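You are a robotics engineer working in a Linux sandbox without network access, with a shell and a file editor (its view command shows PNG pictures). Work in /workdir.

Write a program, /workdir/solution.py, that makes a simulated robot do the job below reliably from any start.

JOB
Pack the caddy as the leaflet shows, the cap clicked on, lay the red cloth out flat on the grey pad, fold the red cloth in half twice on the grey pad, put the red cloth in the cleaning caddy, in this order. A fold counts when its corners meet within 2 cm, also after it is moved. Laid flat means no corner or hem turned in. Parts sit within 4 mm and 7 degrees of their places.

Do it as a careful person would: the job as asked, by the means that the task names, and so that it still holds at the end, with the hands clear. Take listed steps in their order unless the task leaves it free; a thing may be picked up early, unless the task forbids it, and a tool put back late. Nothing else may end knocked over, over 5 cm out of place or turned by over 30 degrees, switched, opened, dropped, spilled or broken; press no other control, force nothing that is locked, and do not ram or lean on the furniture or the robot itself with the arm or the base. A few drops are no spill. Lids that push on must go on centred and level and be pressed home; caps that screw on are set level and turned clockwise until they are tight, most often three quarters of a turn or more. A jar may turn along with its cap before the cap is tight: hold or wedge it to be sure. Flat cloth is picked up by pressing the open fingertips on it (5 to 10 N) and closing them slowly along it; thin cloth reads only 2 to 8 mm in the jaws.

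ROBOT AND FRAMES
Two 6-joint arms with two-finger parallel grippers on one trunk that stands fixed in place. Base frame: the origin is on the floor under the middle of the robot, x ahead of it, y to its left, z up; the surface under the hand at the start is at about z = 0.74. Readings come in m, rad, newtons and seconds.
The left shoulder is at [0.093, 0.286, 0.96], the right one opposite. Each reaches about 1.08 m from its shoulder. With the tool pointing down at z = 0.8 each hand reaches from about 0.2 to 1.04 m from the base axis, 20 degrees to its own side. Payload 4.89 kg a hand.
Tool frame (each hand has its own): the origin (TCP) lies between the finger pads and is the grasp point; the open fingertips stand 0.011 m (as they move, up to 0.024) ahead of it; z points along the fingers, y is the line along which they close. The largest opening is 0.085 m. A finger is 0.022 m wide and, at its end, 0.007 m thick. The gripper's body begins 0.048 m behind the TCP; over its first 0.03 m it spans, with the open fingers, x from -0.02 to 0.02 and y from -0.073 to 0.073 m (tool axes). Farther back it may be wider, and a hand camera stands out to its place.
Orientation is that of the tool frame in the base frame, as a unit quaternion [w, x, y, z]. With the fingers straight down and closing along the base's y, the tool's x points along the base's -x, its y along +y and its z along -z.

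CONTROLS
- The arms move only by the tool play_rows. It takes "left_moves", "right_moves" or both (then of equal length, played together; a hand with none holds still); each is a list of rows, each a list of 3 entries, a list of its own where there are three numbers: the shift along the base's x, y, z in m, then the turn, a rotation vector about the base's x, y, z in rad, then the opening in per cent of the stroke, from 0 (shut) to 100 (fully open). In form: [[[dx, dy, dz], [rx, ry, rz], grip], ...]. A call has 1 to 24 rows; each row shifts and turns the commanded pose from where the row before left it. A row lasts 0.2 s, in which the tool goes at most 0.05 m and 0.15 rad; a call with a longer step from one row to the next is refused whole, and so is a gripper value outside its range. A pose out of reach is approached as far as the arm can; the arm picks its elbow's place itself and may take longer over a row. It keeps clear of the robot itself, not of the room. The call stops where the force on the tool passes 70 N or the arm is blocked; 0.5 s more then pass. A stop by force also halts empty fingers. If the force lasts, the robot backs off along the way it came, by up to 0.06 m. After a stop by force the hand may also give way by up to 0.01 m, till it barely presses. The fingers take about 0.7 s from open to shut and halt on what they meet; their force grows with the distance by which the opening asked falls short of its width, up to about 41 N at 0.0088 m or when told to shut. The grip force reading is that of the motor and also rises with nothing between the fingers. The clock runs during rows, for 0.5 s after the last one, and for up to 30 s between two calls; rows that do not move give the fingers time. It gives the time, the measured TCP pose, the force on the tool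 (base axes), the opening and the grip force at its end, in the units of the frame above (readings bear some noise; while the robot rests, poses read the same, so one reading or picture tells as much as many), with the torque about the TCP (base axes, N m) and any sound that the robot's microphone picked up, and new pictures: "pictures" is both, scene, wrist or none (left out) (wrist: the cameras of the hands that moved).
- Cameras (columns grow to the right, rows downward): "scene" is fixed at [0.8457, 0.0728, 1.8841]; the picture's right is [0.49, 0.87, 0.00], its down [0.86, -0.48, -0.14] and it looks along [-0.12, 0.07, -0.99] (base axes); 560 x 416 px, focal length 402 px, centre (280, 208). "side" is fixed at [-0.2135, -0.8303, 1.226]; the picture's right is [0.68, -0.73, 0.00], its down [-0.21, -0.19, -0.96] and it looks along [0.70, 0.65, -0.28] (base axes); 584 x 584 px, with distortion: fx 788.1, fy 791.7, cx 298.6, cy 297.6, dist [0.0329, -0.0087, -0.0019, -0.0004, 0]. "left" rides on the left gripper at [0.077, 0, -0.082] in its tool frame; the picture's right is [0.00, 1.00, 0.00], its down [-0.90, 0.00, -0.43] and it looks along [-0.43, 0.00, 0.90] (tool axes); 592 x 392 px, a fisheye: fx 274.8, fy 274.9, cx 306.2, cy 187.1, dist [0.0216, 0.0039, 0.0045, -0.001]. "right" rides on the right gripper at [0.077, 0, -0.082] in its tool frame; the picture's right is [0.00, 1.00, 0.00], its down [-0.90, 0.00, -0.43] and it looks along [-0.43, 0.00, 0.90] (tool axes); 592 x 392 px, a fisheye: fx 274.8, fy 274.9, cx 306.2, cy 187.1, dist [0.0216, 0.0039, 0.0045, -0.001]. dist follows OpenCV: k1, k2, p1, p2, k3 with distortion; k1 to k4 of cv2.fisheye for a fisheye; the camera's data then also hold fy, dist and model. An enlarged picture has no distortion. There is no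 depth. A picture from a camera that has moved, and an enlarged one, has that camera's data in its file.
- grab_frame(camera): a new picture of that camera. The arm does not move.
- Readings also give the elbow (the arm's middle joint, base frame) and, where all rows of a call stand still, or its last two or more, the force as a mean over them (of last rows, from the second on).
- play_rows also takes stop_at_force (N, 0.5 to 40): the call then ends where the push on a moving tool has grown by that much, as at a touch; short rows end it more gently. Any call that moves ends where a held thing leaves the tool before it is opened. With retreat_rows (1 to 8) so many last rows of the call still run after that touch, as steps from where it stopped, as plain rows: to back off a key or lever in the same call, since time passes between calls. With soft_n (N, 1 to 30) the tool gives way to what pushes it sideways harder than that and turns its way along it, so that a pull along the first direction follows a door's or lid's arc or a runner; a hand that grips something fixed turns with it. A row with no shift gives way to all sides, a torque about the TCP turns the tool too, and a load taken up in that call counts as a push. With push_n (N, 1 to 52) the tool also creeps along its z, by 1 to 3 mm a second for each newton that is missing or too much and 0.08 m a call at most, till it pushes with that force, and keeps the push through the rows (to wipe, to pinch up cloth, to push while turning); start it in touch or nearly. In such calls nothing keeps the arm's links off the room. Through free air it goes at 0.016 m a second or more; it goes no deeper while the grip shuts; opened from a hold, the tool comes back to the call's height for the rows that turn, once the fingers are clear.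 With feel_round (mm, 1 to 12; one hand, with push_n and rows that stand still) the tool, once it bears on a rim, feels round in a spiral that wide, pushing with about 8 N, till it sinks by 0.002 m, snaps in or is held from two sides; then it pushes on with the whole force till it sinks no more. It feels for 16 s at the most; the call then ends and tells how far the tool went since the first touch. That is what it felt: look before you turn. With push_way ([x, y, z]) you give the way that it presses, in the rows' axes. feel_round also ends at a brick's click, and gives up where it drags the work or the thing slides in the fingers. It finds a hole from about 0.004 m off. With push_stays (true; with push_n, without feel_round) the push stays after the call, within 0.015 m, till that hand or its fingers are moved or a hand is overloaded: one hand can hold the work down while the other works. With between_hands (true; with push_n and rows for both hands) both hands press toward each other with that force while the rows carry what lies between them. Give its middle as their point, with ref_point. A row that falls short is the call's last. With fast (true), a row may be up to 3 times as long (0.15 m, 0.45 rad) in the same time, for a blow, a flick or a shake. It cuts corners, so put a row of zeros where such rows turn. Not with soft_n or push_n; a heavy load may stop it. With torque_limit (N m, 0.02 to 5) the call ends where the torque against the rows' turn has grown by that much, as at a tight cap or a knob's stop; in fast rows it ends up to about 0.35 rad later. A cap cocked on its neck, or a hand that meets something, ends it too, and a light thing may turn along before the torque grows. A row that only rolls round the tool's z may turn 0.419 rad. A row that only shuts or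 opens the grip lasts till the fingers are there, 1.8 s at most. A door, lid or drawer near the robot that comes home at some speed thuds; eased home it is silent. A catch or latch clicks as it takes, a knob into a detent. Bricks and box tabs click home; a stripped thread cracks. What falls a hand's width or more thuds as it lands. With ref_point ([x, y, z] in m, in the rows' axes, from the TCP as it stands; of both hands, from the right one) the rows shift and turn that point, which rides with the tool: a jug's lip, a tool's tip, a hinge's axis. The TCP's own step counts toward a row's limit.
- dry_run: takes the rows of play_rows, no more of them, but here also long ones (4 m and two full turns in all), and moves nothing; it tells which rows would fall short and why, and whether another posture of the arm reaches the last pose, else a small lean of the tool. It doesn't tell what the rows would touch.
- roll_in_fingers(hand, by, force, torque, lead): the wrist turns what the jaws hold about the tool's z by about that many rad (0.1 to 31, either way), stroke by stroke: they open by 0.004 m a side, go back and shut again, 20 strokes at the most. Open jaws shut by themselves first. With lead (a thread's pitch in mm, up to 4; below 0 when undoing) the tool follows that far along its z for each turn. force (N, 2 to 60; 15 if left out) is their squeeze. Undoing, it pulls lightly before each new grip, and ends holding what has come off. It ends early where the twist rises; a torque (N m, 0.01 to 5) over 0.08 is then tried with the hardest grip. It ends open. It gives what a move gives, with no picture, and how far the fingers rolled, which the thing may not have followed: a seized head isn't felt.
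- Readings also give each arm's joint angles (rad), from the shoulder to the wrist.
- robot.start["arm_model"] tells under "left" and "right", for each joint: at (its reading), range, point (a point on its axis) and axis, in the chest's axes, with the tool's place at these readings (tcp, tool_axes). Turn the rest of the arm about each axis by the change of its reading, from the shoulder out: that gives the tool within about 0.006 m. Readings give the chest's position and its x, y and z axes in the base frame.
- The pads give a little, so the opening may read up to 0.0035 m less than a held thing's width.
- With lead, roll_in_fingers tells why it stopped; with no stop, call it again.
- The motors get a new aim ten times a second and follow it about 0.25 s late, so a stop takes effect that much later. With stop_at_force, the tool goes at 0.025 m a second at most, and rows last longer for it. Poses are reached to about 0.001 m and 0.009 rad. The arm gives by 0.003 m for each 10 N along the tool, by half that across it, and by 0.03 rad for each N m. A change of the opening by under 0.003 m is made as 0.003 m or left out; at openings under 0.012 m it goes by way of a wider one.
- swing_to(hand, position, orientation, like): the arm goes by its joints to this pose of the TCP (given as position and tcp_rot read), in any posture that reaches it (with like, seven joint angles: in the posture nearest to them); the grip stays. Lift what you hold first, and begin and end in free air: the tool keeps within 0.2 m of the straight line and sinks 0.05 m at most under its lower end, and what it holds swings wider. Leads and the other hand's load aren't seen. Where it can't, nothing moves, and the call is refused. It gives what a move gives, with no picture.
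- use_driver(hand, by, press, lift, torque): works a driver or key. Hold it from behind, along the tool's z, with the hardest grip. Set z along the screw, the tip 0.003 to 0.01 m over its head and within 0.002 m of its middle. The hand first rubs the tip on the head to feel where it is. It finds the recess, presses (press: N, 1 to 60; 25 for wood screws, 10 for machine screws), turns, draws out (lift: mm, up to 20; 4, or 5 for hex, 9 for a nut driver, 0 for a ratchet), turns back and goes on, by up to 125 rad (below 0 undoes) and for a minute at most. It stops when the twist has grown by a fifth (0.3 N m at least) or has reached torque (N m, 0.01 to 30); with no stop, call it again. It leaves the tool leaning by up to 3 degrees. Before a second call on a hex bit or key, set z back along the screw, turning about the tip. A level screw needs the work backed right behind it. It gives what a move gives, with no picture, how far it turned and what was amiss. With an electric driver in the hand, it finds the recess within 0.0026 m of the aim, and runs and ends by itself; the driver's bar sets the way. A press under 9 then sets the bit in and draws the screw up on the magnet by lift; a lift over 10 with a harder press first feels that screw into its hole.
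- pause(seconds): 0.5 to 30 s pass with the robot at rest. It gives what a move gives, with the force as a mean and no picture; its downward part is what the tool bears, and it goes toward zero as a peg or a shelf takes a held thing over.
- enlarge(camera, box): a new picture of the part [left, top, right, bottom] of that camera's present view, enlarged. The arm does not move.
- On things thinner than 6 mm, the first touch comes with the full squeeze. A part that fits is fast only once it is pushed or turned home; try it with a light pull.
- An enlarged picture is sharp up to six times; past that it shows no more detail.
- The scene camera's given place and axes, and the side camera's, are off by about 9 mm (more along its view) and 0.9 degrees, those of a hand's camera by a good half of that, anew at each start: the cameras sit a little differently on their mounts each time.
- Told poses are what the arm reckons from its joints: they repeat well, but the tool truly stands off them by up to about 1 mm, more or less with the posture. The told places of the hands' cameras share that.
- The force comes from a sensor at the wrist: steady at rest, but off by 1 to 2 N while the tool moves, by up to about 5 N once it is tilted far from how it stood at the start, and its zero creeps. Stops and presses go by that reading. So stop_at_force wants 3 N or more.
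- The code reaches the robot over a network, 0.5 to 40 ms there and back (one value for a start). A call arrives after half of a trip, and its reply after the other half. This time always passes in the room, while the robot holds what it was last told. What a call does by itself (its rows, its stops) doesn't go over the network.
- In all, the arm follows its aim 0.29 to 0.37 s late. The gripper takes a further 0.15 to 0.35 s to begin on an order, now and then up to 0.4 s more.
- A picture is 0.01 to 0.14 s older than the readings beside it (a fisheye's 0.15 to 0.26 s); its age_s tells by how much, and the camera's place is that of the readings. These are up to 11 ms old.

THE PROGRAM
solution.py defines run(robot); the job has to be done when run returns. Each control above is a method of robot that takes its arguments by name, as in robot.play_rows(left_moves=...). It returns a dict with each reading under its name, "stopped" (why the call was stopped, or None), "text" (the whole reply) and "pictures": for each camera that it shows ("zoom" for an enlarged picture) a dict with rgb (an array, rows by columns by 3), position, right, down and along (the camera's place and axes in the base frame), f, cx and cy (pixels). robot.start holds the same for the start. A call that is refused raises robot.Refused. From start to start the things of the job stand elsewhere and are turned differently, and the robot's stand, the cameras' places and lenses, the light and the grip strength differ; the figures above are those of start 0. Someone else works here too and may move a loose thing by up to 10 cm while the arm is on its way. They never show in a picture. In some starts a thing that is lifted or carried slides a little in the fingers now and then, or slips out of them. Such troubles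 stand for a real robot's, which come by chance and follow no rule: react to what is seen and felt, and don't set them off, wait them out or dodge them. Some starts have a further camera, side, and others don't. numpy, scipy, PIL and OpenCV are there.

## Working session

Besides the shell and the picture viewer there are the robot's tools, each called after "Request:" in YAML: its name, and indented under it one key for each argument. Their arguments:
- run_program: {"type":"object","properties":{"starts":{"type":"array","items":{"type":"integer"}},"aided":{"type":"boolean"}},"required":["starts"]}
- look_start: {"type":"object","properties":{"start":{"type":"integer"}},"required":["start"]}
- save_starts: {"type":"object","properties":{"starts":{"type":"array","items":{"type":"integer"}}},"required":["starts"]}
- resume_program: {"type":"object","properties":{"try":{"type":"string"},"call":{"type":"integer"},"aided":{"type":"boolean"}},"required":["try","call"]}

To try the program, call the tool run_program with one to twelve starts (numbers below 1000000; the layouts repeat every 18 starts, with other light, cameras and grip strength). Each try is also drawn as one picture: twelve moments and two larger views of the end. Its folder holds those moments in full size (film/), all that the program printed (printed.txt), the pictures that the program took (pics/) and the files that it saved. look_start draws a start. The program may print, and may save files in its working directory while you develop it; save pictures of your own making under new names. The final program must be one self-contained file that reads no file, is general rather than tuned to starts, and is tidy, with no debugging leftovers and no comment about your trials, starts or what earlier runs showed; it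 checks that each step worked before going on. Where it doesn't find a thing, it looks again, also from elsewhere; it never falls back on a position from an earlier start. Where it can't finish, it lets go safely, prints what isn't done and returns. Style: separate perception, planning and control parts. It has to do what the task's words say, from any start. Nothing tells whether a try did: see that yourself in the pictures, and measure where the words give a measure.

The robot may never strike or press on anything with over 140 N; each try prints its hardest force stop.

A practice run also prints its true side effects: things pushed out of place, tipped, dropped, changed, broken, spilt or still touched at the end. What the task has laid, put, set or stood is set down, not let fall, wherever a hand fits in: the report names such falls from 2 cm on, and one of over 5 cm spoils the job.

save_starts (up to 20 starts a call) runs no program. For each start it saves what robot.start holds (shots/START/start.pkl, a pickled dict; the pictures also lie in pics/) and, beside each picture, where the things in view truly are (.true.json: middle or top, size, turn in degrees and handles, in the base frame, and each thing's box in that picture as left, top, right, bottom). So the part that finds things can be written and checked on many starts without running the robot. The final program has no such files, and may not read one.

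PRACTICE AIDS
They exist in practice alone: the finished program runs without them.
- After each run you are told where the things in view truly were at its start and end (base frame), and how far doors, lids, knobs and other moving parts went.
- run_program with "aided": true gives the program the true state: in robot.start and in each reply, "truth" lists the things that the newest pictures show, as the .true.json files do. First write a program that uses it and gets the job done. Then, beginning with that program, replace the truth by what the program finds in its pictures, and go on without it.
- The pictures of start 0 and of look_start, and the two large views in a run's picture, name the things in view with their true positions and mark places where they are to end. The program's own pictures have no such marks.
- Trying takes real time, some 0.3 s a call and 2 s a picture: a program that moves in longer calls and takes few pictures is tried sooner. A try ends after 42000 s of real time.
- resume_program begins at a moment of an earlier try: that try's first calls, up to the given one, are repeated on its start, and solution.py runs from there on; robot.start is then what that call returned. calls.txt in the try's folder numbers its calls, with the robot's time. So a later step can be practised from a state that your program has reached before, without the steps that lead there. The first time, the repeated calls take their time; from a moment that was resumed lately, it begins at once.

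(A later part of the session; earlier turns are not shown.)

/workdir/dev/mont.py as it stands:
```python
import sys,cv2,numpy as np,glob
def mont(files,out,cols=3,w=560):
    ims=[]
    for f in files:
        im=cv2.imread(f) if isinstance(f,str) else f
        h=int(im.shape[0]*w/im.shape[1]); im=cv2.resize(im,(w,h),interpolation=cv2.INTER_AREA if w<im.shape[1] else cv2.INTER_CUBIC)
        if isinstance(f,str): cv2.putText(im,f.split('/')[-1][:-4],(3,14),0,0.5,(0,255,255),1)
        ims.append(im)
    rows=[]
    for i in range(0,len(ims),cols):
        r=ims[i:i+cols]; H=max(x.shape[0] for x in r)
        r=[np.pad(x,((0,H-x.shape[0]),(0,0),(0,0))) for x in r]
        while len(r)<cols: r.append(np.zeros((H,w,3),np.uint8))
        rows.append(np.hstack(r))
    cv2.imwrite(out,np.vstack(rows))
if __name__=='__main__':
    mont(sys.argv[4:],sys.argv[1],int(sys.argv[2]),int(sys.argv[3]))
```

```bash
cd /workdir/dev; cat src/72_survey.py dbg.py mk.py show.sh; ls /workdir/runs | tail -25
```

```text
# ======================================================================================
# Control: looking
# ======================================================================================

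FAIR_FIT, GOOD_FIT, SURE_FIT = 0.55, 0.68, 0.79


class Survey:
    """Takes pictures, and keeps the room up to date with what they show."""

    def __init__(self, rig, room):
        self.rig, self.room = rig, room
        self.views = {part: [] for part in PARTS}
        self.cap_known = False

    def begin(self):
        """Finds the pad, and from its outline how each camera sits on its mount."""
        rig, room = self.rig, self.room
        rig.move(PARKING)
        for _ in range(3):
            scene = rig.look("scene")
            room.pad = Pad.spot(scene)
            if room.pad:
                break
        else:
            raise Trouble("the grey pad is not to be seen")
        seen, room.leaflet = room.pad, spot_leaflet(scene, room.pad)
        for _ in range(2):
            views = self.pad_views("left", 1.0) + self.pad_views("right", -1.0)
            guess = next(filter(None, map(Pad.spot, views)), room.pad)
            room.pad, shares = calibrate(guess, views, 0.05, 0.01)
            log("calibrated", room.pad.p, np.round(shares, 2))  #D
            if np.median(shares) > 0.6:
                break
        room.pad = calibrate(self.touch_pad(), views, 0.005)[0]
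        log("touched", room.pad.p)  #D
        rig.park()
        aim_camera(scene, seen.p, room.pad.p)
        calibrate(room.pad, [rig.zoom("scene", room.pad.p, 0.56)], 1e-5)
        room.outline = spot_table(scene, room.pad)

    def touch_pad(self):
        """The pad's pose, with its height as the shut fingertips feel it."""
        rig, pad = self.rig, self.room.pad
        tool = Pose(pad.apply([-0.08, -0.06, finger_reach(0.0)]), tool_axes())
        rig.travel("right", tool.raised(0.04), 0.0)
        touched = (rig.move({"right": tool.raised(0.006)}, step=0.005, stop_at_force=4.0)
                   or rig.move({"right": tool.raised(-0.008)}, step=0.001, stop_at_force=3.0))
        height = rig.pose("right").p[2] - tool.p[2]
        rig.move({"right": tool.raised(0.04)})
        return pad.raised(height) if touched and abs(height) < 0.006 else pad

    def pad_views(self, hand, side):
        rig, views = self.rig, []
        rig.park(other_hand(hand))
        for yaws, leans in (((0.0,), (0.45,)), ((-1.5 * side, -1.2 * side), (-0.2, 0.0, 0.2)),
                            ((0.0,), (-0.1, 0.1)), ((1.5 * side, 1.2 * side), (-0.2, 0.0, 0.2)),
                            ((2.6 * side, 2.2 * side), (-0.5, -0.7))):
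            pose = plan_look(rig.arms[hand], rig.cameras[hand].mount, self.room.pad.p, 0.38,
                             self.room, yaws, leans)
            if pose:
                rig.travel(hand, pose)
                views.append(rig.look(hand))
        return views

    def screened(self, view, without=None):
        return view.behind(self.room.boxes(without, cloth=False))

    def overview(self):
        """Finds the caddy, the leaflet, the loose parts and the cloth with the scene camera."""
        rig, room = self.rig, self.room
        rig.park()
        scene = rig.look("scene")
        room.leaflet = spot_leaflet(scene, room.pad)
        rough = Caddy.spot(scene, room.table) or room.caddy
        if rough is None:
            raise Trouble("the caddy is not to be seen")
        room.caddy = rough
        zooms = [rig.zoom("scene", rough.raised(Caddy.HEIGHT).p, 0.42)]
        room.caddy = Caddy.refine(rough, [zooms[0].behind(room.part_boxes())], 0.01)[0]
        earlier, room.loose = room.loose, {}
        for part in (BOTTLE, ERASER, BRUSH, CAP):
            if part in room.packed:
                continue
            hints = [scene.on_level(middle, room.table + 0.02)
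                     for middle in colour_blobs(self.screened(scene), part.key, room.outline)[:3]]
            best = FAIR_FIT
            for hint in ([earlier[part].p] if part in earlier else []) + hints:
                view = next((z for z in zooms if z.frames(hint, 75)), None)
                if view is None:
                    view = rig.zoom("scene", hint, 0.42)
                    zooms.append(view)
                best = max(best, self.spot(part, view, best))
                if best > SURE_FIT:
                    break
        room.heap = spot_heap(scene.behind(room.part_boxes()), room.table, room.outline)
        told(self)  #D

    def cloth(self):
        """Finds the caddy and the cloth, and takes the cloth's shape from an enlarged view."""
        rig, room = self.rig, self.room
        for _ in range(3):
            self.overview()
            if room.heap:
                middle = at_height(room.heap.pose.p, room.level_at(room.heap.pose.p) + 0.002)
                size = max(2 * np.linalg.norm(room.heap.half[:2]) + 0.06, 0.3)
                sheet = Sheet(rig.zoom("scene", middle, size).behind(room.part_boxes() + [room.leaflet]),
                              middle, size + 0.04, room.outline)
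                if sheet.share:
                    return sheet
        raise Trouble("the cloth is not to be seen")

    def cloth_middle(self):
        """The middle of what the scene camera sees of the cloth past the hands; None if it sees none."""
        room = self.room
        heap = spot_heap(self.rig.look("scene").behind(room.part_boxes()), room.table, room.outline)
        return heap and heap.pose.p

    def spot(self, part, view, least):
        """Seeks a part in a view and notes its pose if the fit passes least; returns the fit, or zero."""
        view = self.screened(view, part)
        pose, score = spot_part(part, view, self.room.outline, self.room.level_at)
        log("  spot", part.name, view.camera.name, round(score, 2), pose and pose.p)  #D
        if score > least:
            self.room.loose[part], self.views[part] = pose, [view]
            self.cap_known &= part is not CAP
        return score if score > least else 0.0

    def peer(self, hand, point, distance, **choices):
        """Takes the hand's camera to where it looks at the point; tells whether it could."""
        rig = self.rig
        pose = plan_look(rig.arms[hand], rig.cameras[hand].mount, point, distance, self.room, **choices)
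        if pose:
            rig.park(other_hand(hand))
            rig.travel(hand, pose, STROKE)
        return pose is not None

    def find(self, part):
        """Looks for a part with the scene camera, then with the hands' cameras all over the table."""
        rig, room = self.rig, self.room
        self.overview()
        seat = room.seat(part)
        if part not in room.loose or np.linalg.norm((room.loose[part].p - seat.p)[:2]) < 0.03:
            self.check_seat(part)
        if part not in room.loose:
            rig.park()
            view = rig.zoom("scene", room.caddy.p, 0.42).behind(room.part_boxes() + [room.leaflet])
            pose, score = spot_part(part, view, room.outline, lambda _: room.table + Caddy.WALL_HEIGHT, PROPPED)
            log("  on the caddy", round(score, 2), pose and off(rig, part, pose))  #D
            if score > FAIR_FIT:
                room.loose[part], self.views[part] = pose, [view]
                if self.peer("right", pose.p, 0.24, leans=np.arange(0.2, 0.9, 0.1)):
                    self.check_loose("right", part)
        for y, x in itertools.product((0.3, 0.0, -0.3, 0.55, -0.55), (-0.08, 0.16)):
            hand, point = HANDS[y < 0], room.pad.apply([x, y, 0.0])
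            if part not in room.loose and self.peer(hand, point, 0.4):
                self.spot(part, rig.zoom(hand, point, 0.42), GOOD_FIT)
        if part not in room.loose:
            raise Trouble("the %s is not to be seen" % part.name)

    def close_up(self, hand, part, pose):
        return self.screened(self.rig.zoom(hand, pose.p, 1.1 * part.size.max() + 0.05), part)

    def check_loose(self, hand, part):
        """Takes a close look at a loose part, and finds it anew if it has been moved."""
        room = self.room
        view = self.close_up(hand, part, room.loose[part])
        pose, score = refine_part(part, room.loose[part], [view])
        unmoved = np.linalg.norm(pose.p - room.loose[part].p) < 0.004
        log("  check", part.name, round(score, 2), off(self.rig, part, pose))  #D
        if score > GOOD_FIT:
            self.views[part] = self.views[part][-2:] + [view] if unmoved else [view]
            room.loose[part] = refine_part(part, pose, self.views[part], reaches=(0.004, 0.003))[0]
            log("  joint", len(self.views[part]), off(self.rig, part, room.loose[part]))  #D
            return room.loose[part]
        propped, score = refine_part(part, pose, self.views[part][-2:] + [view], PROPPED,
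                                     (0.015, 0.008, 0.004, 0.002))
        log("  propped", round(score, 2), off(self.rig, part, propped))  #D
        if not self.spot(part, self.rig.zoom(hand, pose.p, 0.4), max(score - 0.05, FAIR_FIT)):
            if score < GOOD_FIT:
                del room.loose[part]
                raise Trouble("the %s is not where it was seen" % part.name)
            room.loose[part], self.views[part] = propped, self.views[part] + [view]
        return room.loose[part]

    def in_hand(self, hand):
        """The held part's pose in the tool's frame as the hand's camera shows it; None if it does not."""
        tool, (part, held) = self.rig.pose(hand), self.rig.loads[hand]
        view = self.close_up(hand, part, tool @ held).seen_from(tool)
        tips = Pose([0.0, 0.0, finger_reach(self.rig.gap(hand))])
        guesses = [tips @ Pose(np.zeros(3), turn([0.0, pivot, 0.0])) @ tips.inverse() @ held
                   for pivot in (0.0, 0.15, -0.15)]
        pose, share = max((fit_pose(part, guess, [view], GRIPPED, (0.008, 0.004, 0.002, 0.001))
                           for guess in guesses), key=lambda fit: fit[1])
        log("  in hand", part.name, round(share, 2), (1000 * (pose.p - held.p)).round(1), np.degrees(turn_between(held.R, pose.R)).round(1), off(self.rig, part, tool @ pose))  #D
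        return pose if share > 0.35 else None

    def check_cap(self):
        """Looks at an end of the loose cap, to tell its open end from its top."""
        rig, room = self.rig, self.room
        cap = room.loose[CAP]
        for hand in sorted(HANDS, key=lambda h: np.linalg.norm(cap.p - rig.arms[h].base)):
            endwise = wrap(bearing(cap.R[:, 2]) - rig.arms[hand].outward(cap.p), math.pi)
            choices = {} if abs(cap.R[2, 2]) > 0.7 else dict(
                yaws=endwise + np.array([0.0, 0.5, -0.5, 0.8, -0.8]), leans=(0.35, 0.6))
            if self.peer(hand, cap.p, 0.22, **choices):
                cap = self.check_loose(hand, CAP)
                view = self.views[CAP][-1]
                seen = refine_part(CAP, cap, [view], reaches=(0.003, 0.0015))[0]
                facing = cap.R[:, 2] @ unit(view.pose.p - cap.p)
                log("  hollow", round(hollowness(view, seen), 2), round(facing, 2))  #D
                if abs(facing) > 0.3:
                    if (hollowness(view, seen) > 0.2) == (facing > 0):
                        room.loose[CAP] = Pose(cap.p, cap.R * [1, -1, -1])
                    self.cap_known = True
                    return

    def check_caddy(self, hand, point):
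        """Takes a close look at the caddy round a point; returns how far that point has moved."""
        rig, room = self.rig, self.room
        part, held = rig.loads[hand] or (None, None)
        screens = room.part_boxes(part) + (part.boxes(rig.pose(hand) @ held) if part else [])
        before = room.caddy
        pose, share = Caddy.refine(before, [rig.zoom(hand, point, 0.3).behind(screens)])
        log("  caddy", round(share, 2), caddy_off(rig, pose))  #D
        if share < FAIR_FIT:
            wide = rig.look(hand).behind(screens)
            guesses = [before, Caddy.spot(rig.look("scene"), room.table), Caddy.spot(wide, room.table)]
            pose, share = max((Caddy.refine(guess, [wide], 0.02) for guess in guesses if guess),
                              key=lambda fit: fit[1])
            log("  caddy anew", round(share, 2), caddy_off(rig, pose))  #D
            if share < 0.4:
                raise Trouble("the caddy is not where it was seen")
        room.caddy = pose
        return np.linalg.norm((pose @ before.inverse()).apply(point) - point)

    def track_caddy(self, screen):
        """Looks past the hands and a screen at the caddy; returns how its tray has shifted."""
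        rig, room = self.rig, self.room
        before, screens = room.caddy, room.part_boxes() + [screen]
        pose, share = Caddy.refine(before, [rig.zoom("scene", before.p, 0.42).behind(screens)], 0.01)
        log("  tracked", round(share, 2), caddy_off(rig, pose))  #D
        if share < FAIR_FIT:
            guess = Caddy.spot(rig.look("scene"), room.table) or before
            pose, share = Caddy.refine(guess, [rig.zoom("scene", guess.p, 0.42).behind([screen])], 0.02)
            log("  tracked anew", round(share, 2), caddy_off(rig, pose))  #D
        if share > FAIR_FIT:
            room.caddy = pose
        return room.caddy.apply(Caddy.TRAY_MIDDLE) - before.apply(Caddy.TRAY_MIDDLE)

    def check_seat(self, part):
        """Looks at a part's place; a part that is seen there counts as loose at that pose."""
        room = self.room
        elsewhere, room.loose[part] = room.loose.get(part), room.seat(part).raised(0.01)
        reached = self.peer("right", room.seat(part).p, 0.24, leans=np.arange(0.2, 0.9, 0.1))
        del room.loose[part]
        if not reached:
            raise Trouble("the caddy is out of reach")
        self.check_caddy("right", room.seat(part).p)
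        seat = room.seat(part)
        view = self.close_up("right", part, seat)
        fits = [refine_part(part, seat.raised(height), [view], (0.001, 0.001, 0.004, 0.03, 0.03, 0.05),
                            (0.006, 0.004, 0.002)) for height in (0.0, 0.01, 0.02)]
        pose, score = max(fits, key=lambda fit: fit[1] - 4.0 * abs(fit[0].p[2] - seat.p[2]))
        log("  seated", part.name, [round(f[1], 2) for f in fits], (pose.p - seat.p) * 1000, round(part.offset(pose, seat)[1], 3), off(self.rig, part, pose))  #D
        if score > 0.45:
            room.loose[part], self.views[part] = pose, []
        elif elsewhere:
            room.loose[part] = elsewhere
import pickle, time, traceback
np.set_printoptions(precision=4, suppress=True, linewidth=170)
T0 = time.time(); TRUE = {}; NPIC = [0]; LASTPIC = [0]
def log(*a):
    with open('log.txt', 'a') as f: print(*a, file=f)
def keep(name, obj): pickle.dump(obj, open(name + '.pkl', 'wb'))
def note(reply):
    for t in reply.get('truth', []) or []:
        TRUE[t['name'], 'centre' in t] = t
def truth(name, centre=True): return TRUE.get((name, centre))
def pictured(rig, cam, reply):
    note(reply); NPIC[0] += 1; LASTPIC[0] = next(iter(reply["pictures"].values()))
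LIMIT = [700]
def played(rig, paths, count, options):
    r = rig.reading
    if time.time() - T0 > LIMIT[0]: raise RuntimeError('time limit')
    extra = [l[:170] for l in r['text'].split('\n') if l.strip() and not l.startswith(('left_', 'right_', 'chest', 'time_s', 'left joints', 'right joints', 'stopped', 'truth'))]
    log('    t%.1f' % r['time_s'], count, {k: v for k, v in options.items() if k != 'push_way'} or '', *['%s %s gap %.1f gf %.0f F %s' % (h[0], rig.pose(h).p, 1000 * rig.gap(h), r[h + '_grip_force'], rig.force(h).round(1)) for h in paths], 'STOP ' + r['stopped'][:130] if r['stopped'] else '', extra or '')
def off(rig, part, pose):
    t = truth(part.name)
    if not t: return ''
    return 'err %s tilt %.1f/%s' % (((pose.p - t['centre']) * 1000).round(1), math.degrees(math.acos(min(1, abs(pose.R[2, 2])))), t.get('tilt'))
def caddy_off(rig, pose):
    t = truth('cleaning caddy')
    if not t: return ''
    return 'err %s yaw %.1f/%s' % (((pose.raised(0.021).p - t['centre']) * 1000).round(1), math.degrees(bearing(pose.R[:, 0])), t.get('yaw'))
def told(s):
    r = s.room
    log('overview caddy', caddy_off(s.rig, r.caddy), 'heap', r.heap and (r.heap.pose.p, r.heap.half), *['\n    %s %s' % (p.name, off(s.rig, p, q)) for p, q in r.loose.items()])
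def where(rig, hand, part, tag):
    ld = rig.loads[hand]
    log('  at', tag, 'seat off', ((rig.pose(hand) @ ld[1]).p - rig.room.seat(part).p) * 1000 if ld else (rig.pose(hand).p - rig.room.seat(part).p) * 1000, 'T', rig.reading[hand + '_ft_torque'])
def checkpoint(rig, name):
    r = rig.room
    keep('cp_' + name, dict(cams={n: (c.correction.p, c.correction.R, c.gains) for n, c in rig.cameras.items()}, pad=(r.pad.p, r.pad.R), outline=r.outline, **({'caddy': (r.caddy.p, r.caddy.R)} if r.caddy else {}), packed=[p.name for p in r.packed], t=rig.reading['time_s']))
    log('CHECKPOINT', name, 't', rig.reading['time_s'], 'pics', NPIC[0], 'real', round(time.time() - T0))
def resumed(robot, cp):
    """rig for a resumed run; cp is a checkpoint pickle"""
    d = pickle.load(open(cp, 'rb'))
    robot.start['pictures'] = {}
    for n in HANDS + ('scene',):
        r = robot.grab_frame(camera=n); note(r); robot.start['pictures'][n] = r['pictures'][n]
    room = Room(); rig = Rig(robot, room); survey = Survey(rig, room)
    for n, (p, R, g) in d['cams'].items():
        rig.cameras[n].correction = Pose(p, R); rig.cameras[n].gains = g
    room.pad = Pose(*d['pad']); room.packed = {p for p in PARTS if p.name in d['packed']}
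    scene = View(rig.cameras['scene'], robot.start['pictures']['scene'], np.vstack([rig.balls(h) for h in HANDS]))
    room.outline = d.get('outline', None)
    if room.outline is None: room.outline = spot_table(scene, room.pad)
    room.leaflet = spot_leaflet(scene, room.pad); room.caddy = Pose(*d['caddy']) if 'caddy' in d else Caddy.spot(scene, room.table)
    for h in HANDS:
        if rig.gap(h) < 0.008: rig.asked[h] = 0.0
    return room, rig, survey
NSHEET = [0]
def true_corners(rig):
    t = truth('red cloth')
    return (np.array(t['own_corners']), t['lies_open']) if t and 'own_corners' in t else (np.zeros((0, 3)), 0)
def sheet_seen(rig, S, tag=''):
    tc, opened = true_corners(rig); NSHEET[0] += 1
    im = np.clip(S.rgb * 200 / np.percentile(S.rgb[S.mask > 0], 95), 0, 255).astype(np.uint8).copy()
    cv2.polylines(im, [S.plan.cell(S.outline).round().astype(np.int32)], True, (255, 255, 0), 1)
    im = np.ascontiguousarray(im.transpose(1, 0, 2)[::-1, ::-1]); H, W = im.shape[:2]
    def px(p): c = S.plan.cell(p); return (int(W - 1 - c[1]), int(H - 1 - c[0]))
    for e, col in zip(S.hems(), [(0, 255, 0), (255, 160, 0), (60, 60, 255)]): cv2.polylines(im, [np.array([px(p) for p in e.line], np.int32)], False, col, 2)
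    keep('sheet%02d' % NSHEET[0], dict(rgb=S.rgb.astype(np.float16), seen=S.seen, origin=S.plan.origin, z=S.plan.z, true=tc))
    for p in tc: cv2.circle(im, px(p), 4, (0, 255, 255), 2)
    cv2.putText(im, '%s %.0f%% true %.0f t%.0f' % (tag, 100 * S.share, 100 * opened if opened <= 1.5 else opened, rig.reading['time_s']), (5, 22), 0, 0.7, (255, 255, 0), 2)
    cv2.imwrite('sheet%02d.png' % NSHEET[0], im[..., ::-1])
    log('SHEET', NSHEET[0], tag, 'area %.3f' % S.share, 'true', opened, (1000 * tc).round().astype(int).tolist(), 'hems', ['%.0f/%.0f' % (1000 * e.length, 1000 * e.merit) for e in S.hems()], 't%.0f' % rig.reading['time_s'], 'real', round(time.time() - T0))
def side_shot(rig, p, size=0.5):
    try:
        r = rig.robot.grab_frame(camera='side') if 'side' not in SIDE else None
        if r: SIDE['side'] = r['pictures']['side']
        q = SIDE['side']; L = Lens(q); e = told_pose(q); u = L.pixels(e.inverse().apply(p)); h = L.f[0] * size / 2 / np.linalg.norm(p - e.p)
        u = np.clip(u, h, L.size - h); r = rig.robot.enlarge(camera='side', box=[int(v) for v in (*(u - h), *(u + h))]); note(r); return r
    except Exception as ex:
        r = rig.robot.grab_frame(camera='scene'); note(r); return r
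SIDE = {}
def tips_vs_corners(rig, hands):
    tc, _ = true_corners(rig); out = []
    for h in hands:
        tip = rig.pose(h) @ Pose([0, 0, 0.024])
        if len(tc):
            k = np.linalg.norm(tc - tip.p, axis=1).argmin(); out.append('%s gap %.1f gf %.0f corner%d in tool %s' % (h[0], 1000 * rig.gap(h), rig.squeeze(h), k, (1000 * tip.inverse().apply(tc[k])).round(0)))
        else: out.append('%s gap %.1f gf %.0f' % (h[0], 1000 * rig.gap(h), rig.squeeze(h)))
    return out
def pinched(rig, holds):
    log('  PINCHED', ['%s gap %.1f gf %.0f' % (h[0], 1000 * rig.gap(h), rig.squeeze(h)) for h in holds])
def planned(f, c):
    log('  PLAN cost %.1f way %s' % (c.cost, c.way.round(1)), 'FLIP' * getattr(c, 'flip', 0), *['%s %s yaw %.2f lean %.2f draw %.0f -> %s swing %.2f lean %.2f' % (h[0], x.p.round(3), x.yaw, np.linalg.norm(x.tilt), 1000 * x.draw, c.end[h].p.round(3), c.end[h].yaw - x.yaw, np.linalg.norm(c.end[h].tilt)) for h, x in c.start.items()])
    fn = 'sheet%02d.png' % f.shown if hasattr(f, 'shown') else None
    if fn:
        im = cv2.imread(fn); H, W = im.shape[:2]
        def px(p): q = f.sheet.plan.cell(p); return (int(W - 1 - q[1]), int(H - 1 - q[0]))
        for x in c.start.values():
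            o = x.opened().p
            for s in (1, -1): cv2.line(im, px(o + s * 0.024 * x.line + 0.011 * heading(x.yaw)), px(o + s * 0.024 * x.line - 0.011 * heading(x.yaw)), (255, 0, 255), 5)
        cv2.imwrite(fn, im)
def hung(rig, span):
    m = (rig.pose('left').p + rig.pose('right').p) / 2; m = m if m[0] > 0.5 else rig.room.pad.p
    r = side_shot(rig, at_height(m, (m[2] + 0.74) / 2), 0.55 if m[2] > 1 else 0.4); NSHEET[0] += 1
    cv2.imwrite('sheet%02d.png' % NSHEET[0], next(iter(r['pictures'].values()))['rgb'][..., ::-1])
    log('  HUNG span %.3f' % span, *tips_vs_corners(rig, HANDS), [rig.force(h).round(1) for h in HANDS])
NTIP = [0]; TIPS = [True]
def tipshot(rig, hands, tag, dz=0.0, size=0.09):
    if not TIPS[0]: return
    for h in hands:
        p = rig.pose(h).apply([0, 0, 0.022]) + dz * UP
        rig.zoom(h, p, size); NTIP[0] += 1
        cv2.imwrite('tip%02d_%03d_%s_%s.png' % (NSHEET[0], NTIP[0], h[0], tag), LASTPIC[0]['rgb'][..., ::-1])
def corners_now(rig, tag):
    rig.rest(); note(rig.robot.grab_frame(camera='scene')); tc, o = true_corners(rig)
    log('  CORNERS', tag, 't%.0f' % rig.reading['time_s'], o, (tc * 1000).round().astype(int).tolist()); return tc
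def quad_seen(f, tag):
    sheet = f.inspect(); q = Quad(sheet); sheet_seen(f.rig, sheet, tag); f.sheet = sheet; f.shown = NSHEET[0]
    log('  QUAD', (q.corners[:, :2] * 1000).round().astype(int).tolist(), 'len', (q.lengths * 1000).round(), 'blunt', (q.blunt * 1000).round(), 'dents', (q.dents * 1000).round(), 'bulge %.0f' % (1000 * q.bulge))
    return q
def balance(rig, h):
    q = rig.pose(h); F = rig.force(h); T = np.array(rig.reading[h + '_ft_torque'])
    return 'F %.1f off %.0f z %.4f' % (F[2], 1000 * (T @ q.R[:, 0]) / -max(F[2], 1), q.apply([0, 0, finger_reach(rig.gap(h))])[2])
def corner_spread(rig):
    tc, o = true_corners(rig); d = cdist(tc, tc)
    return 'pairs 01 %.0f 12 %.0f 23 %.0f 30 %.0f 02 %.0f 13 %.0f' % tuple(1000 * d[a, b] for a, b in ((0, 1), (1, 2), (2, 3), (3, 0), (0, 2), (1, 3)))
def shot(rig, tag, p=None, size=0.3):
    rig.rest(); r = side_shot(rig, rig.room.pad.p + 0.03 * UP if p is None else p, size); NTIP[0] += 1
    cv2.imwrite('tip%02d_%03d_side_%s.png' % (NSHEET[0], NTIP[0], tag), next(iter(r['pictures'].values()))['rgb'][..., ::-1])
    tc, o = true_corners(rig); log('  SHOT', tag, o, (tc * 1000).round().astype(int).tolist(), truth('red cloth').get('top_z'), ['%s gap %.1f gf %.0f' % (h[0], 1000 * rig.gap(h), rig.squeeze(h)) for h in HANDS])
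def inspected(f, sheet):
    sheet_seen(f.rig, sheet); f.sheet = sheet; f.shown = NSHEET[0]
    try:
        q = Quad(sheet)
        log('  QUAD', (q.corners[:, :2] * 1000).round().astype(int).tolist(), 'len', (q.lengths * 1000).round(), 'blunt', (q.blunt * 1000).round(), 'dents', (q.dents * 1000).round(), 'bulge %.0f' % (1000 * q.bulge))
    except Exception as e: log('  QUAD failed', e)
def debug_start(robot):
    import os, re
    note(robot.start); cwd = os.getcwd(); m = re.search(r'start(\d+)', cwd)
    key = np.round(robot.start['pictures']['scene']['position'], 4).tolist()
    n = min(KEYS, key=lambda k: np.linalg.norm(np.array(KEYS[k]) - key)) if KEYS else -1
    P.update(VARIANTS.get(n, {})); LIMIT[0] = TIME_LIMIT
    log('START', n, cwd, key, P)
KEYS, VARIANTS, TIME_LIMIT = {}, {}, 1300
"""mk.py run cp body.py : build a resumable test"""
import sys,pickle,subprocess
d=open(f'/workdir/runs/{sys.argv[1]}/cp_{sys.argv[2]}.pkl','rb').read()
body=open(sys.argv[3]).read()
open('/tmp/body.py','w').write('CP=%r\n'%d+'''
def run(robot):
    open('cp.pkl','wb').write(CP)
    try:
        room, rig, survey = resumed(robot, 'cp.pkl'); LIMIT[0] = 1e9
        body(rig, room, survey)
    except Exception:
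        log(traceback.format_exc())
'''+body)
subprocess.run(['python3','build.py','dbg.py','/tmp/body.py'])
d=$(ls -d /workdir/runs/* | tail -1); echo $d; date; grep -vE "^    t" $d/log.txt | cut -c1-200; grep STOP $d/log.txt | cut -c1-250
cd /workdir; python3 dev/mont.py v/a.png 4 ${1:-450} $d/tip*.png $(ls $d/sheet*.png | tail -1)
030_start16
030_start17
030_start2
030_start4
030_start6
030_start7
031_start0
031_start1
031_start10
031_start12
031_start13
031_start17
031_start2
031_start3
031_start5
031_start6
031_start8
031_start9
032_start9
033_start9
034_start9
035_start9
036_start9
037_start9
038_start9
```

```bash
cd /workdir/runs; for d in 031_start*; do echo "== $d"; grep -E "^SHEET|HUNG|TROUBLE|FOLD|STOWED|GIVING|extent|CHECKPOINT (flat|cap)" $d/log.txt | sed -E 's/\[\[.*\]\] hems/hems/; s/ real [0-9]+//; s/ corner[0-9] in tool \[[^]]*\]//g; s/\[array.*//; s/ gf [0-9]+//g' | cut -c1-130 | tr '\n' '|' | sed 's/|  HUNG span/ H/g; s/|  extent/ e/g; s/SHEET/\nS/g' ; echo; done | cut -c1-200 | head -220
```

```text
== 031_start0
CHECKPOINT cap t 184.2 pics 34|
S 1  area 0.204 true 0.21 hems ['132/92'] t320 H 0.046 l gap 3.3 r gap 2.4  e False|
S 3  area 0.368 true 0.39 hems ['92/69', '80/63', '111/54', '75/48'] t386 H 0.319 l gap 2.4 r gap 2.4  e False|
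S 5  area 0.547 true 0.56 hems ['278/254', '232/226', '78/26'] t443 H 0.223 l gap 2.7 r gap 2.1  e 0.113|
S 7  area 0.665 true 0.73 hems ['289/278', '289/201', '217/172', '182/171'] t505|
S 8  area 1.000 true 0.98 hems ['299/287', '294/285', '291/271', '298/271'] t535 H 0.231 l gap 2.4 r gap 2.1  e 0.121|
S 10  area 0.723 true 0.77 hems ['302/288', '293/280', '218/213', '210/190'] t590|
S 11  area 1.008 true 0.98 hems ['300/286', '301/282', '295/277', '290/273'] t618 H 0.232 l gap 2.1 r gap 2.1  e 0.119|
S 13  area 0.724 true 0.77 hems ['295/276', '294/276', '215/198', '213/196'] t677|
S 14  area 1.013 true 0.98 hems ['301/288', '287/279', '285/279', '293/276'] t706 H 0.220 l gap 2.1 r gap 2.1  e 0.122|
S 16  area 0.725 true 0.78 hems ['296/276', '294/275', '214/195', '213/193'] t765|
S 17  area 1.015 true 0.98 hems ['300/286', '288/279', '296/279', '303/278'] t793 H 0.231 l gap 2.1 r gap 2.1  e 0.112|
S 19  area 0.729 true 0.79 hems ['302/277', '294/277', '214/196', '203/193'] t852|
S 20  area 1.018 true 0.98 hems ['298/287', '289/281', '304/278', '295/275'] t882|
== 031_start1
CHECKPOINT cap t 207.0 pics 38|TROUBLE the dusting brush does not go into its place|
S 1  area 0.245 true 0.25 hems ['233/159', '133/68', '54/41'] t427 H 0.164 l gap 3.3 r gap 2.9  e False|
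S 3  area 0.819 true 0.81 hems ['294/261', '219/192', '207/184', '141/104'] t483 H 0.250 l gap 2.9 r gap 2.9  e 0.098|
S 5  area 0.822 true 0.82 hems ['295/282', '263/255', '225/190', '299/152'] t539 H 0.197 l gap 2.4 r gap 2.4  e 0.11|
S 7  area 0.615 true 0.67 hems ['294/272', '261/233', '212/198', '89/85'] t602|
S 8  area 0.920 true 0.92 hems ['299/285', '293/274', '264/252', '293/209'] t637 H 0.224 l gap 2.0 r gap 2.9  e 0.12|
S 10  area 0.688 true 0.72 hems ['299/285', '292/274', '204/195', '198/174'] t696|
S 11  area 1.009 true 1.0 hems ['302/289', '299/282', '297/276', '292/275'] t725|CHECKPOINT flat t 724.6 pics 93|
S 12  area 0.508 true 0.51 hems ['302/284', '304/283', '149/131', '144/123'] t780|FOLD 1 None pairs 01 12 12 296 23 5 30 295 02 300 13 291|
S 13  area 0.255 true 0.26 hems ['150/132', '148/129', '150/126', '146/126'] t846|FOLD 2 None pairs 01 16 12 18 23 5 30 7 02 2 13 21|
S 14  area 0.260 true 0.26 hems ['134/118', '140/110', '148/52', '76/32'] t894|STOWED pairs 01 13 12 20 23 33 30 11 02 23 13 21|
== 031_start10
CHECKPOINT cap t 182.9 pics 36|
S 1  area 0.242 true 0.24 hems ['193/131', '143/53'] t313 H 0.129 l gap 3.1 r gap 2.9  e False|
S 3  area 0.622 true 0.63 hems ['178/149', '192/134', '153/119'] t370 H 0.121 l gap 2.3 r gap 2.3  e False|
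S 5  area 0.671 true 0.67 hems ['226/204', '172/166', '172/156', '57/41'] t429 H 0.229 l gap 2.3 r gap 2.9  e 0.106|
S 7  area 0.682 true 0.73 hems ['297/284', '293/281', '194/191', '205/185'] t499|
S 8  area 1.013 true 0.99 hems ['302/289', '299/288', '294/274', '293/273'] t531|CHECKPOINT flat t 530.9 pics 73|
S 9  area 0.509 true 0.53 hems ['300/285', '301/280', '150/137', '146/123'] t592|FOLD 1 None pairs 01 297 12 7 23 296 30 2 02 297 13 296|TROUBLE afresh the fingers did not catch both layers|
S 10  area 0.206 true 0.22 hems ['147/108', '134/80', '178/78'] t660 H 0.080 l gap 6.5 r gap 3.1  e False|
S 12  area 0.162 true 0.18 hems ['81/28'] t718|
S 13  area 0.306 true 0.31 hems ['129/105', '103/38'] t762 H 0.059 l gap 4.4 r gap 3.9  e False|
S 15  area 0.176 true 0.22 hems ['82/50'] t814|
== 031_start12
CHECKPOINT cap t 213.2 pics 41|
S 1  area 0.195 true 0.21 hems ['130/62'] t355 H 0.194 l gap 6.8 r gap 3.2  e False|
S 3  area 0.201 true 0.22 hems [] t414|
S 4  area 0.290 true 0.3 hems ['97/75', '113/29'] t455 H 0.250 l gap 3.6 r gap 3.2  e False|
S 6  area 0.430 true 0.45 hems ['286/266', '91/73'] t510 H 0.234 l gap 2.8 r gap 2.8  e False|
S 8  area 0.821 true 0.82 hems ['297/284', '295/272', '239/224', '251/221'] t570 H 0.230 l gap 2.0 r gap 2.8  e 0.122|
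S 10  area 0.680 true 0.74 hems ['298/278', '292/261', '210/195', '190/171'] t626|
S 11  area 1.001 true 0.99 hems ['299/285', '296/282', '298/279', '294/273'] t656|CHECKPOINT flat t 656.1 pics 84|
S 12  area 0.504 true 0.51 hems ['300/282', '294/273', '149/136', '146/119'] t714|FOLD 1 None pairs 01 2 12 298 23 3 30 297 02 300 13 295|
S 13  area 0.248 true 0.26 hems ['283/192', '149/141', '151/106'] t812|FOLD 2 None pairs 01 4 12 9 23 9 30 13 02 11 13 12|
== 031_start13
TROUBLE stopped in row 10 (right hand): the held thing left the tool; the commanded pose is now the measured one|CHECKPOINT cap t 227.2 pics 42|
S 1  area 0.231 true 0.23 hems ['219/155'] t361 H 0.187 l gap 2.9 r gap 4.1  e False|
S 3  area 0.587 true 0.59 hems ['217/172', '210/143', '173/80'] t419 H 0.172 l gap 2.4 r gap 4.1  e False|
S 5  area 0.576 true 0.58 hems ['224/192', '246/190', '151/136', '129/39'] t471 H 0.183 l gap 2.4 r gap 4.1  e 0.101|
S 7  area 0.589 true 0.59 hems ['221/192', '189/168', '195/142', '206/115'] t542 H 0.132 l gap 4.3 r gap 2.9  e False|
S 9  area 0.402 true 0.41 hems ['174/94', '168/38', '64/33'] t600|
S 10  area 0.404 true 0.41 hems ['156/65', '114/56'] t634 H 0.103 l gap 2.9 r gap 2.9  e False|
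S 12  area 0.422 true 0.43 hems ['157/96', '129/80', '65/55'] t694 H 0.065 l gap 3.1 r gap 2.4  e False|
S 14  area 0.436 true 0.44 hems ['152/137', '140/90'] t760 H 0.193 l gap 3.6 r gap 2.9  e False|
== 031_start17
CHECKPOINT cap t 235.2 pics 40|
S 1  area 0.215 true 0.22 hems ['216/148'] t366 H 0.171 l gap 2.1 r gap 3.5  e False|
S 3  area 0.665 true 0.67 hems ['248/216', '244/180', '245/125', '114/55'] t432 H 0.189 l gap 2.4 r gap 2.4  e 0.099|
S 5  area 0.591 true 0.6 hems ['230/202', '228/185', '155/133', '115/38'] t491|TROUBLE stopped in row 4 (right hand): the held thing left the tool; the commanded pose is now the measured one|
S 6  area 0.394 true 0.41 hems ['187/136', '82/62'] t547|
S 7  area 0.290 true 0.3 hems ['96/30'] t589 H 0.368 l gap 3.5 r gap 1.8  e False|TROUBLE stopped in row 2 (right hand): the held thing left the tool; the commanded pose is now the measured one|
S 9  area 0.344 true 0.36 hems ['79/41', '64/32'] t648 H 0.326 l gap 2.4 r gap 3.2  e False|
S 11  area 0.432 true 0.45 hems ['96/69', '88/51'] t703 H 0.337 l gap 3.2 r gap 2.4  e False|
S 13  area 0.598 true 0.61 hems ['282/250', '255/246'] t753 H 0.219 l gap 2.4 r gap 2.4  e 0.106|
S 15  area 0.589 true 0.65 hems ['289/260', '265/259', '186/172', '145/125'] t815|
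S 16  area 0.996 true 0.99 hems ['298/286', '294/273', '273/260', '264/260'] t846|
== 031_start2
CHECKPOINT cap t 182.4 pics 35|
S 1  area 0.216 true 0.23 hems ['141/72'] t326 H 0.204 l gap 3.5 r gap 4.5  e False|
S 3  area 0.268 true 0.28 hems ['207/63'] t379 H 0.281 l gap 3.5 r gap 3.8  e False|
S 5  area 0.419 true 0.43 hems ['218/167', '71/45'] t429 H 0.161 l gap 3.8 r gap 1.9  e False|
S 7  area 0.424 true 0.43 hems ['166/135', '155/116', '123/101', '136/68'] t486 H 0.234 l gap 3.5 r gap 2.6  e False|
S 9  area 0.381 true 0.4 hems ['289/236', '153/135'] t533 H 0.142 l gap 2.6 r gap 2.6  e False|
S 11  area 0.416 true 0.43 hems ['178/147', '88/25'] t595|
S 12  area 0.246 true 0.26 hems ['85/29'] t633 H 0.225 l gap 3.5 r gap 2.9  e False|
S 14  area 0.579 true 0.58 hems ['285/224', '277/180', '161/112', '123/109', '71/35'] t689 H 0.235 l gap 1.9 r gap 2.9  e 0.113|
S 16  area 0.647 true 0.69 hems ['291/284', '287/264', '186/159', '162/144'] t758|
S 17  area 0.994 true 0.99 hems ['294/272', '294/271', '288/263', '260/245'] t786|
== 031_start3
CHECKPOINT cap t 212.2 pics 36|
S 1  area 0.229 true 0.23 hems ['215/124', '125/94'] t337 H 0.175 l gap 2.3 r gap 2.8  e False|
S 3  area 0.631 true 0.63 hems ['296/235', '240/208', '234/188'] t395 H 0.228 l gap 2.3 r gap 2.8  e 0.139|
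S 5  area 0.640 true 0.69 hems ['298/284', '291/283', '200/197', '182/163'] t446|
S 6  area 1.002 true 0.98 hems ['300/288', '300/286', '295/273', '291/272'] t477|CHECKPOINT flat t 476.6 pics 70|
S 7  area 0.509 true 0.51 hems ['305/287', '300/284', '150/137', '142/115'] t542|FOLD 1 None pairs 01 8 12 292 23 8 30 294 02 300 13 286|
S 8  area 0.275 true 0.28 hems ['129/105', '154/100', '61/33'] t602|FOLD 2 its sides measure [150, 158, 169, 149] mm pairs 01 9 12 6 23 35 30 27 02 12 13 34|TROUBLE afresh the fingers did not catch th
S 9  area 0.262 true 0.27 hems ['176/119', '79/65'] t644 H 0.088 l gap 4.4 r gap 3.9  e False|
S 11  area 0.241 true 0.24 hems ['149/117', '176/104', '117/65', '72/55'] t704 H 0.086 l gap 2.8 r gap 5.5  e False|
S 13  area 0.209 true 0.21 hems ['65/34'] t767|
S 14  area 0.265 true 0.27 hems ['62/49', '55/34'] t807|
== 031_start5
CHECKPOINT cap t 207.8 pics 37|
S 1  area 0.231 true 0.24 hems ['190/129'] t348|TROUBLE the fingers did not catch the cloth|
S 2  area 0.234 true 0.24 hems ['207/123'] t409 H 0.272 l gap 2.4 r gap 4.8  e False|
S 4  area 0.430 true 0.45 hems ['218/175', '260/113'] t464 H 0.209 l gap 2.4 r gap 2.4  e False|
S 6  area 0.397 true 0.41 hems ['290/214', '175/116', '145/100'] t516 H 0.105 l gap 3.3 r gap 2.4  e False|
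S 8  area 0.398 true 0.41 hems ['142/129', '126/82', '74/60', '74/35'] t574 H 0.064 l gap 4.8 r gap 3.3  e False|
S 10  area 0.326 true 0.34 hems ['68/55', '140/45'] t635 H 0.306 l gap 2.4 r gap 2.9  e False|TROUBLE afresh the cloth is not to be seen|TROUBLE afresh the cloth is not to be seen|TROUBLE afresh the c
== 031_start6
TROUBLE the fingers do not hold the mister cap|CHECKPOINT cap t 268.2 pics 47|
S 1  area 0.262 true 0.26 hems ['204/152', '116/53'] t399 H 0.137 l gap 2.1 r gap 4.4  e False|
S 3  area 0.588 true 0.59 hems ['189/169', '206/145', '174/120', '143/110'] t452 H 0.124 l gap 2.1 r gap 2.1  e False|
S 5  area 0.609 true 0.6 hems ['268/248', '195/144', '195/110', '60/39'] t519 H 0.135 l gap 3.7 r gap 3.2  e False|
S 7  area 0.473 true 0.5 hems ['151/140', '166/114', '137/100', '114/69'] t579 H 0.117 l gap 2.1 r gap 2.1  e False|
S 9  area 0.521 true 0.53 hems ['174/163', '192/102', '111/50', '96/49'] t638|
S 10  area 0.442 true 0.45 hems ['167/125', '100/77'] t673 H 0.099 l gap 2.1 r gap 2.3  e False|
S 12  area 0.569 true 0.57 hems ['270/258', '202/189', '101/56'] t734 H 0.208 l gap 4.8 r gap 2.1  e 0.117|
S 14  area 0.635 true 0.68 hems ['266/244', '258/241', '201/184', '61/25'] t794|
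S 15  area 0.931 true 0.94 hems ['296/281', '287/274', '260/251', '294/166'] t827 H 0.223 l gap 2.8 r gap 2.8  e 0.116|
S 17  area 0.672 true 0.72 hems ['298/285', '293/232', '213/186', '187/173'] t884|
== 031_start8
CHECKPOINT cap t 210.8 pics 38|TROUBLE the dusting brush does not go into its place|TROUBLE the dusting brush does not go into its place|
S 1  area 0.242 true 0.25 hems ['228/134', '94/49'] t543 H 0.188 l gap 2.9 r gap 3.6  e False|
S 3  area 0.554 true 0.56 hems ['234/213', '191/152', '86/68'] t600 H 0.183 l gap 2.1 r gap 2.9  e 0.111|
S 5  area 0.731 true 0.8 hems ['306/272', '290/231', '233/219', '200/162'] t664|
S 6  area 0.999 true 0.99 hems ['299/284', '292/274', '294/272', '289/268'] t694|CHECKPOINT flat t 693.6 pics 92|
S 7  area 0.508 true 0.51 hems ['313/283', '297/281', '146/122', '147/120'] t751|FOLD 1 None pairs 01 9 12 292 23 6 30 289 02 293 13 288|
S 8  area 0.269 true 0.27 hems ['150/108', '128/98'] t816|FOLD 2 its sides measure [149, 155, 167, 147] mm pairs 01 11 12 4 23 30 30 24 02 7 13 34|TROUBLE afresh the fingers did not catch the cloth|
S 9  area 0.257 true 0.26 hems ['194/115', '87/44', '147/44'] t860 H 0.099 l gap 6.1 r gap 3.6  e False|
S 11  area 0.249 true 0.25 hems ['271/170', '165/110', '69/31'] t915|
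== 031_start9
CHECKPOINT cap t 213.7 pics 37|
S 1  area 0.253 true 0.24 hems ['228/169', '60/36', '145/31'] t327 H 0.180 l gap 2.0 r gap 2.9  e False|
S 3  area 0.544 true 0.55 hems ['293/251', '229/167', '109/58', '92/58'] t384 H 0.230 l gap 2.3 r gap 2.3  e 0.111|
S 5  area 0.630 true 0.67 hems ['301/290', '295/188', '200/170', '169/163'] t438|
S 6  area 1.007 true 0.99 hems ['300/289', '299/288', '296/274', '294/273'] t467|CHECKPOINT flat t 467.3 pics 68|
S 7  area 0.511 true 0.52 hems ['301/289', '299/279', '150/139', '148/120'] t530|FOLD 1 None pairs 01 4 12 294 23 5 30 296 02 297 13 293|
S 8  area 0.259 true 0.26 hems ['153/148', '150/133', '148/131', '145/119'] t602|FOLD 2 None pairs 01 6 12 2 23 11 30 9 02 8 13 10|
S 9  area 0.217 true 0.3 hems ['91/26'] t641|STOWED pairs 01 108 12 101 23 143 30 23 02 149 13 113|TROUBLE afresh the cloth does not lie inside the tray|
S 10  area 0.217 true 0.3 hems ['88/26'] t643|
S 11  area 0.204 true 0.21 hems ['63/47', '61/38'] t681 H 0.201 l gap 4.9 r gap 4.0  e False|
S 13  area 0.293 true 0.31 hems ['86/62', '109/51'] t737 H 0.203 l gap 2.3 r gap 4.3  e False|
S 15  area 0.675 true 0.68 hems ['230/202', '251/170', '153/137'] t792 H 0.167 l gap 2.3 r gap 2.3 |
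```

```bash
cd /workdir/runs; ls 037_start9 038_start9; grep -E "SHOT|STOWED|QUAD|SHEET" 037_start9/log.txt | cut -c1-220; cd /workdir; python3 dev/mont.py v/a.png 3 600 runs/037_start9/sheet*.png $(ls runs/037_start9/tip*stowed*.png)
```

```text
037_start9:
calls.txt
cp.pkl
film
film.png
log.txt
pics
printed.txt
sheet01.pkl
sheet01.png
solution.py
tip01_001_r_pressed.png
tip01_002_r_g55.png
tip01_003_r_g35.png
tip01_004_r_g16.png
tip01_005_r_shut.png
tip01_006_r_up.png
tip01_007_side_hang.png
tip01_008_side_ferry.png
tip01_009_side_down.png
tip01_010_r_left.png
tip01_011_side_stowed.png

038_start9:
calls.txt
cp.pkl
film
film.png
log.txt
pics
printed.txt
sheet01.pkl
sheet01.png
solution.py
tip01_001_r_g45.png
tip01_002_r_g16.png
tip01_003_r_shut.png
tip01_004_side_hang.png
tip01_005_side_ferry.png
tip01_006_side_down.png
SHEET 1  area 0.259 true 0.26 [[694, 66, 745], [689, 63, 745], [687, 62, 746], [694, 65, 754]] hems ['154/149', '149/133', '148/131', '145/116'] t602 real 6
  QUAD [[814, -101], [839, 44], [688, 67], [666, -82]] len [147. 153. 150. 150.] blunt [3. 1. 4. 2.] dents [2. 3. 2. 2.] bulge 2
  SHOT hang 0.1 [[723, 58, 745], [718, 55, 745], [715, 53, 745], [720, 54, 757]] 0.877 ['l gap 21.6 gf 0', 'r gap 9.2 gf 19']
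  SHOT ferry 0.1 [[804, -182, 745], [800, -177, 745], [796, -173, 745], [798, -180, 754]] 0.873 ['l gap 21.6 gf 0', 'r gap 8.8 gf 17']
  SHOT down 0.22 [[802, -256, 747], [799, -258, 749], [797, -258, 751], [802, -275, 755]] 0.784 ['l gap 21.6 gf 0', 'r gap 8.8 gf 17']
  SHOT stowed 0.24 [[802, -258, 747], [800, -259, 749], [797, -259, 751], [804, -276, 755]] 0.781 ['l gap 21.6 gf 0', 'r gap 78.5 gf 0']
STOWED pairs 01 3 12 4 23 19 30 20 02 6 13 18
```

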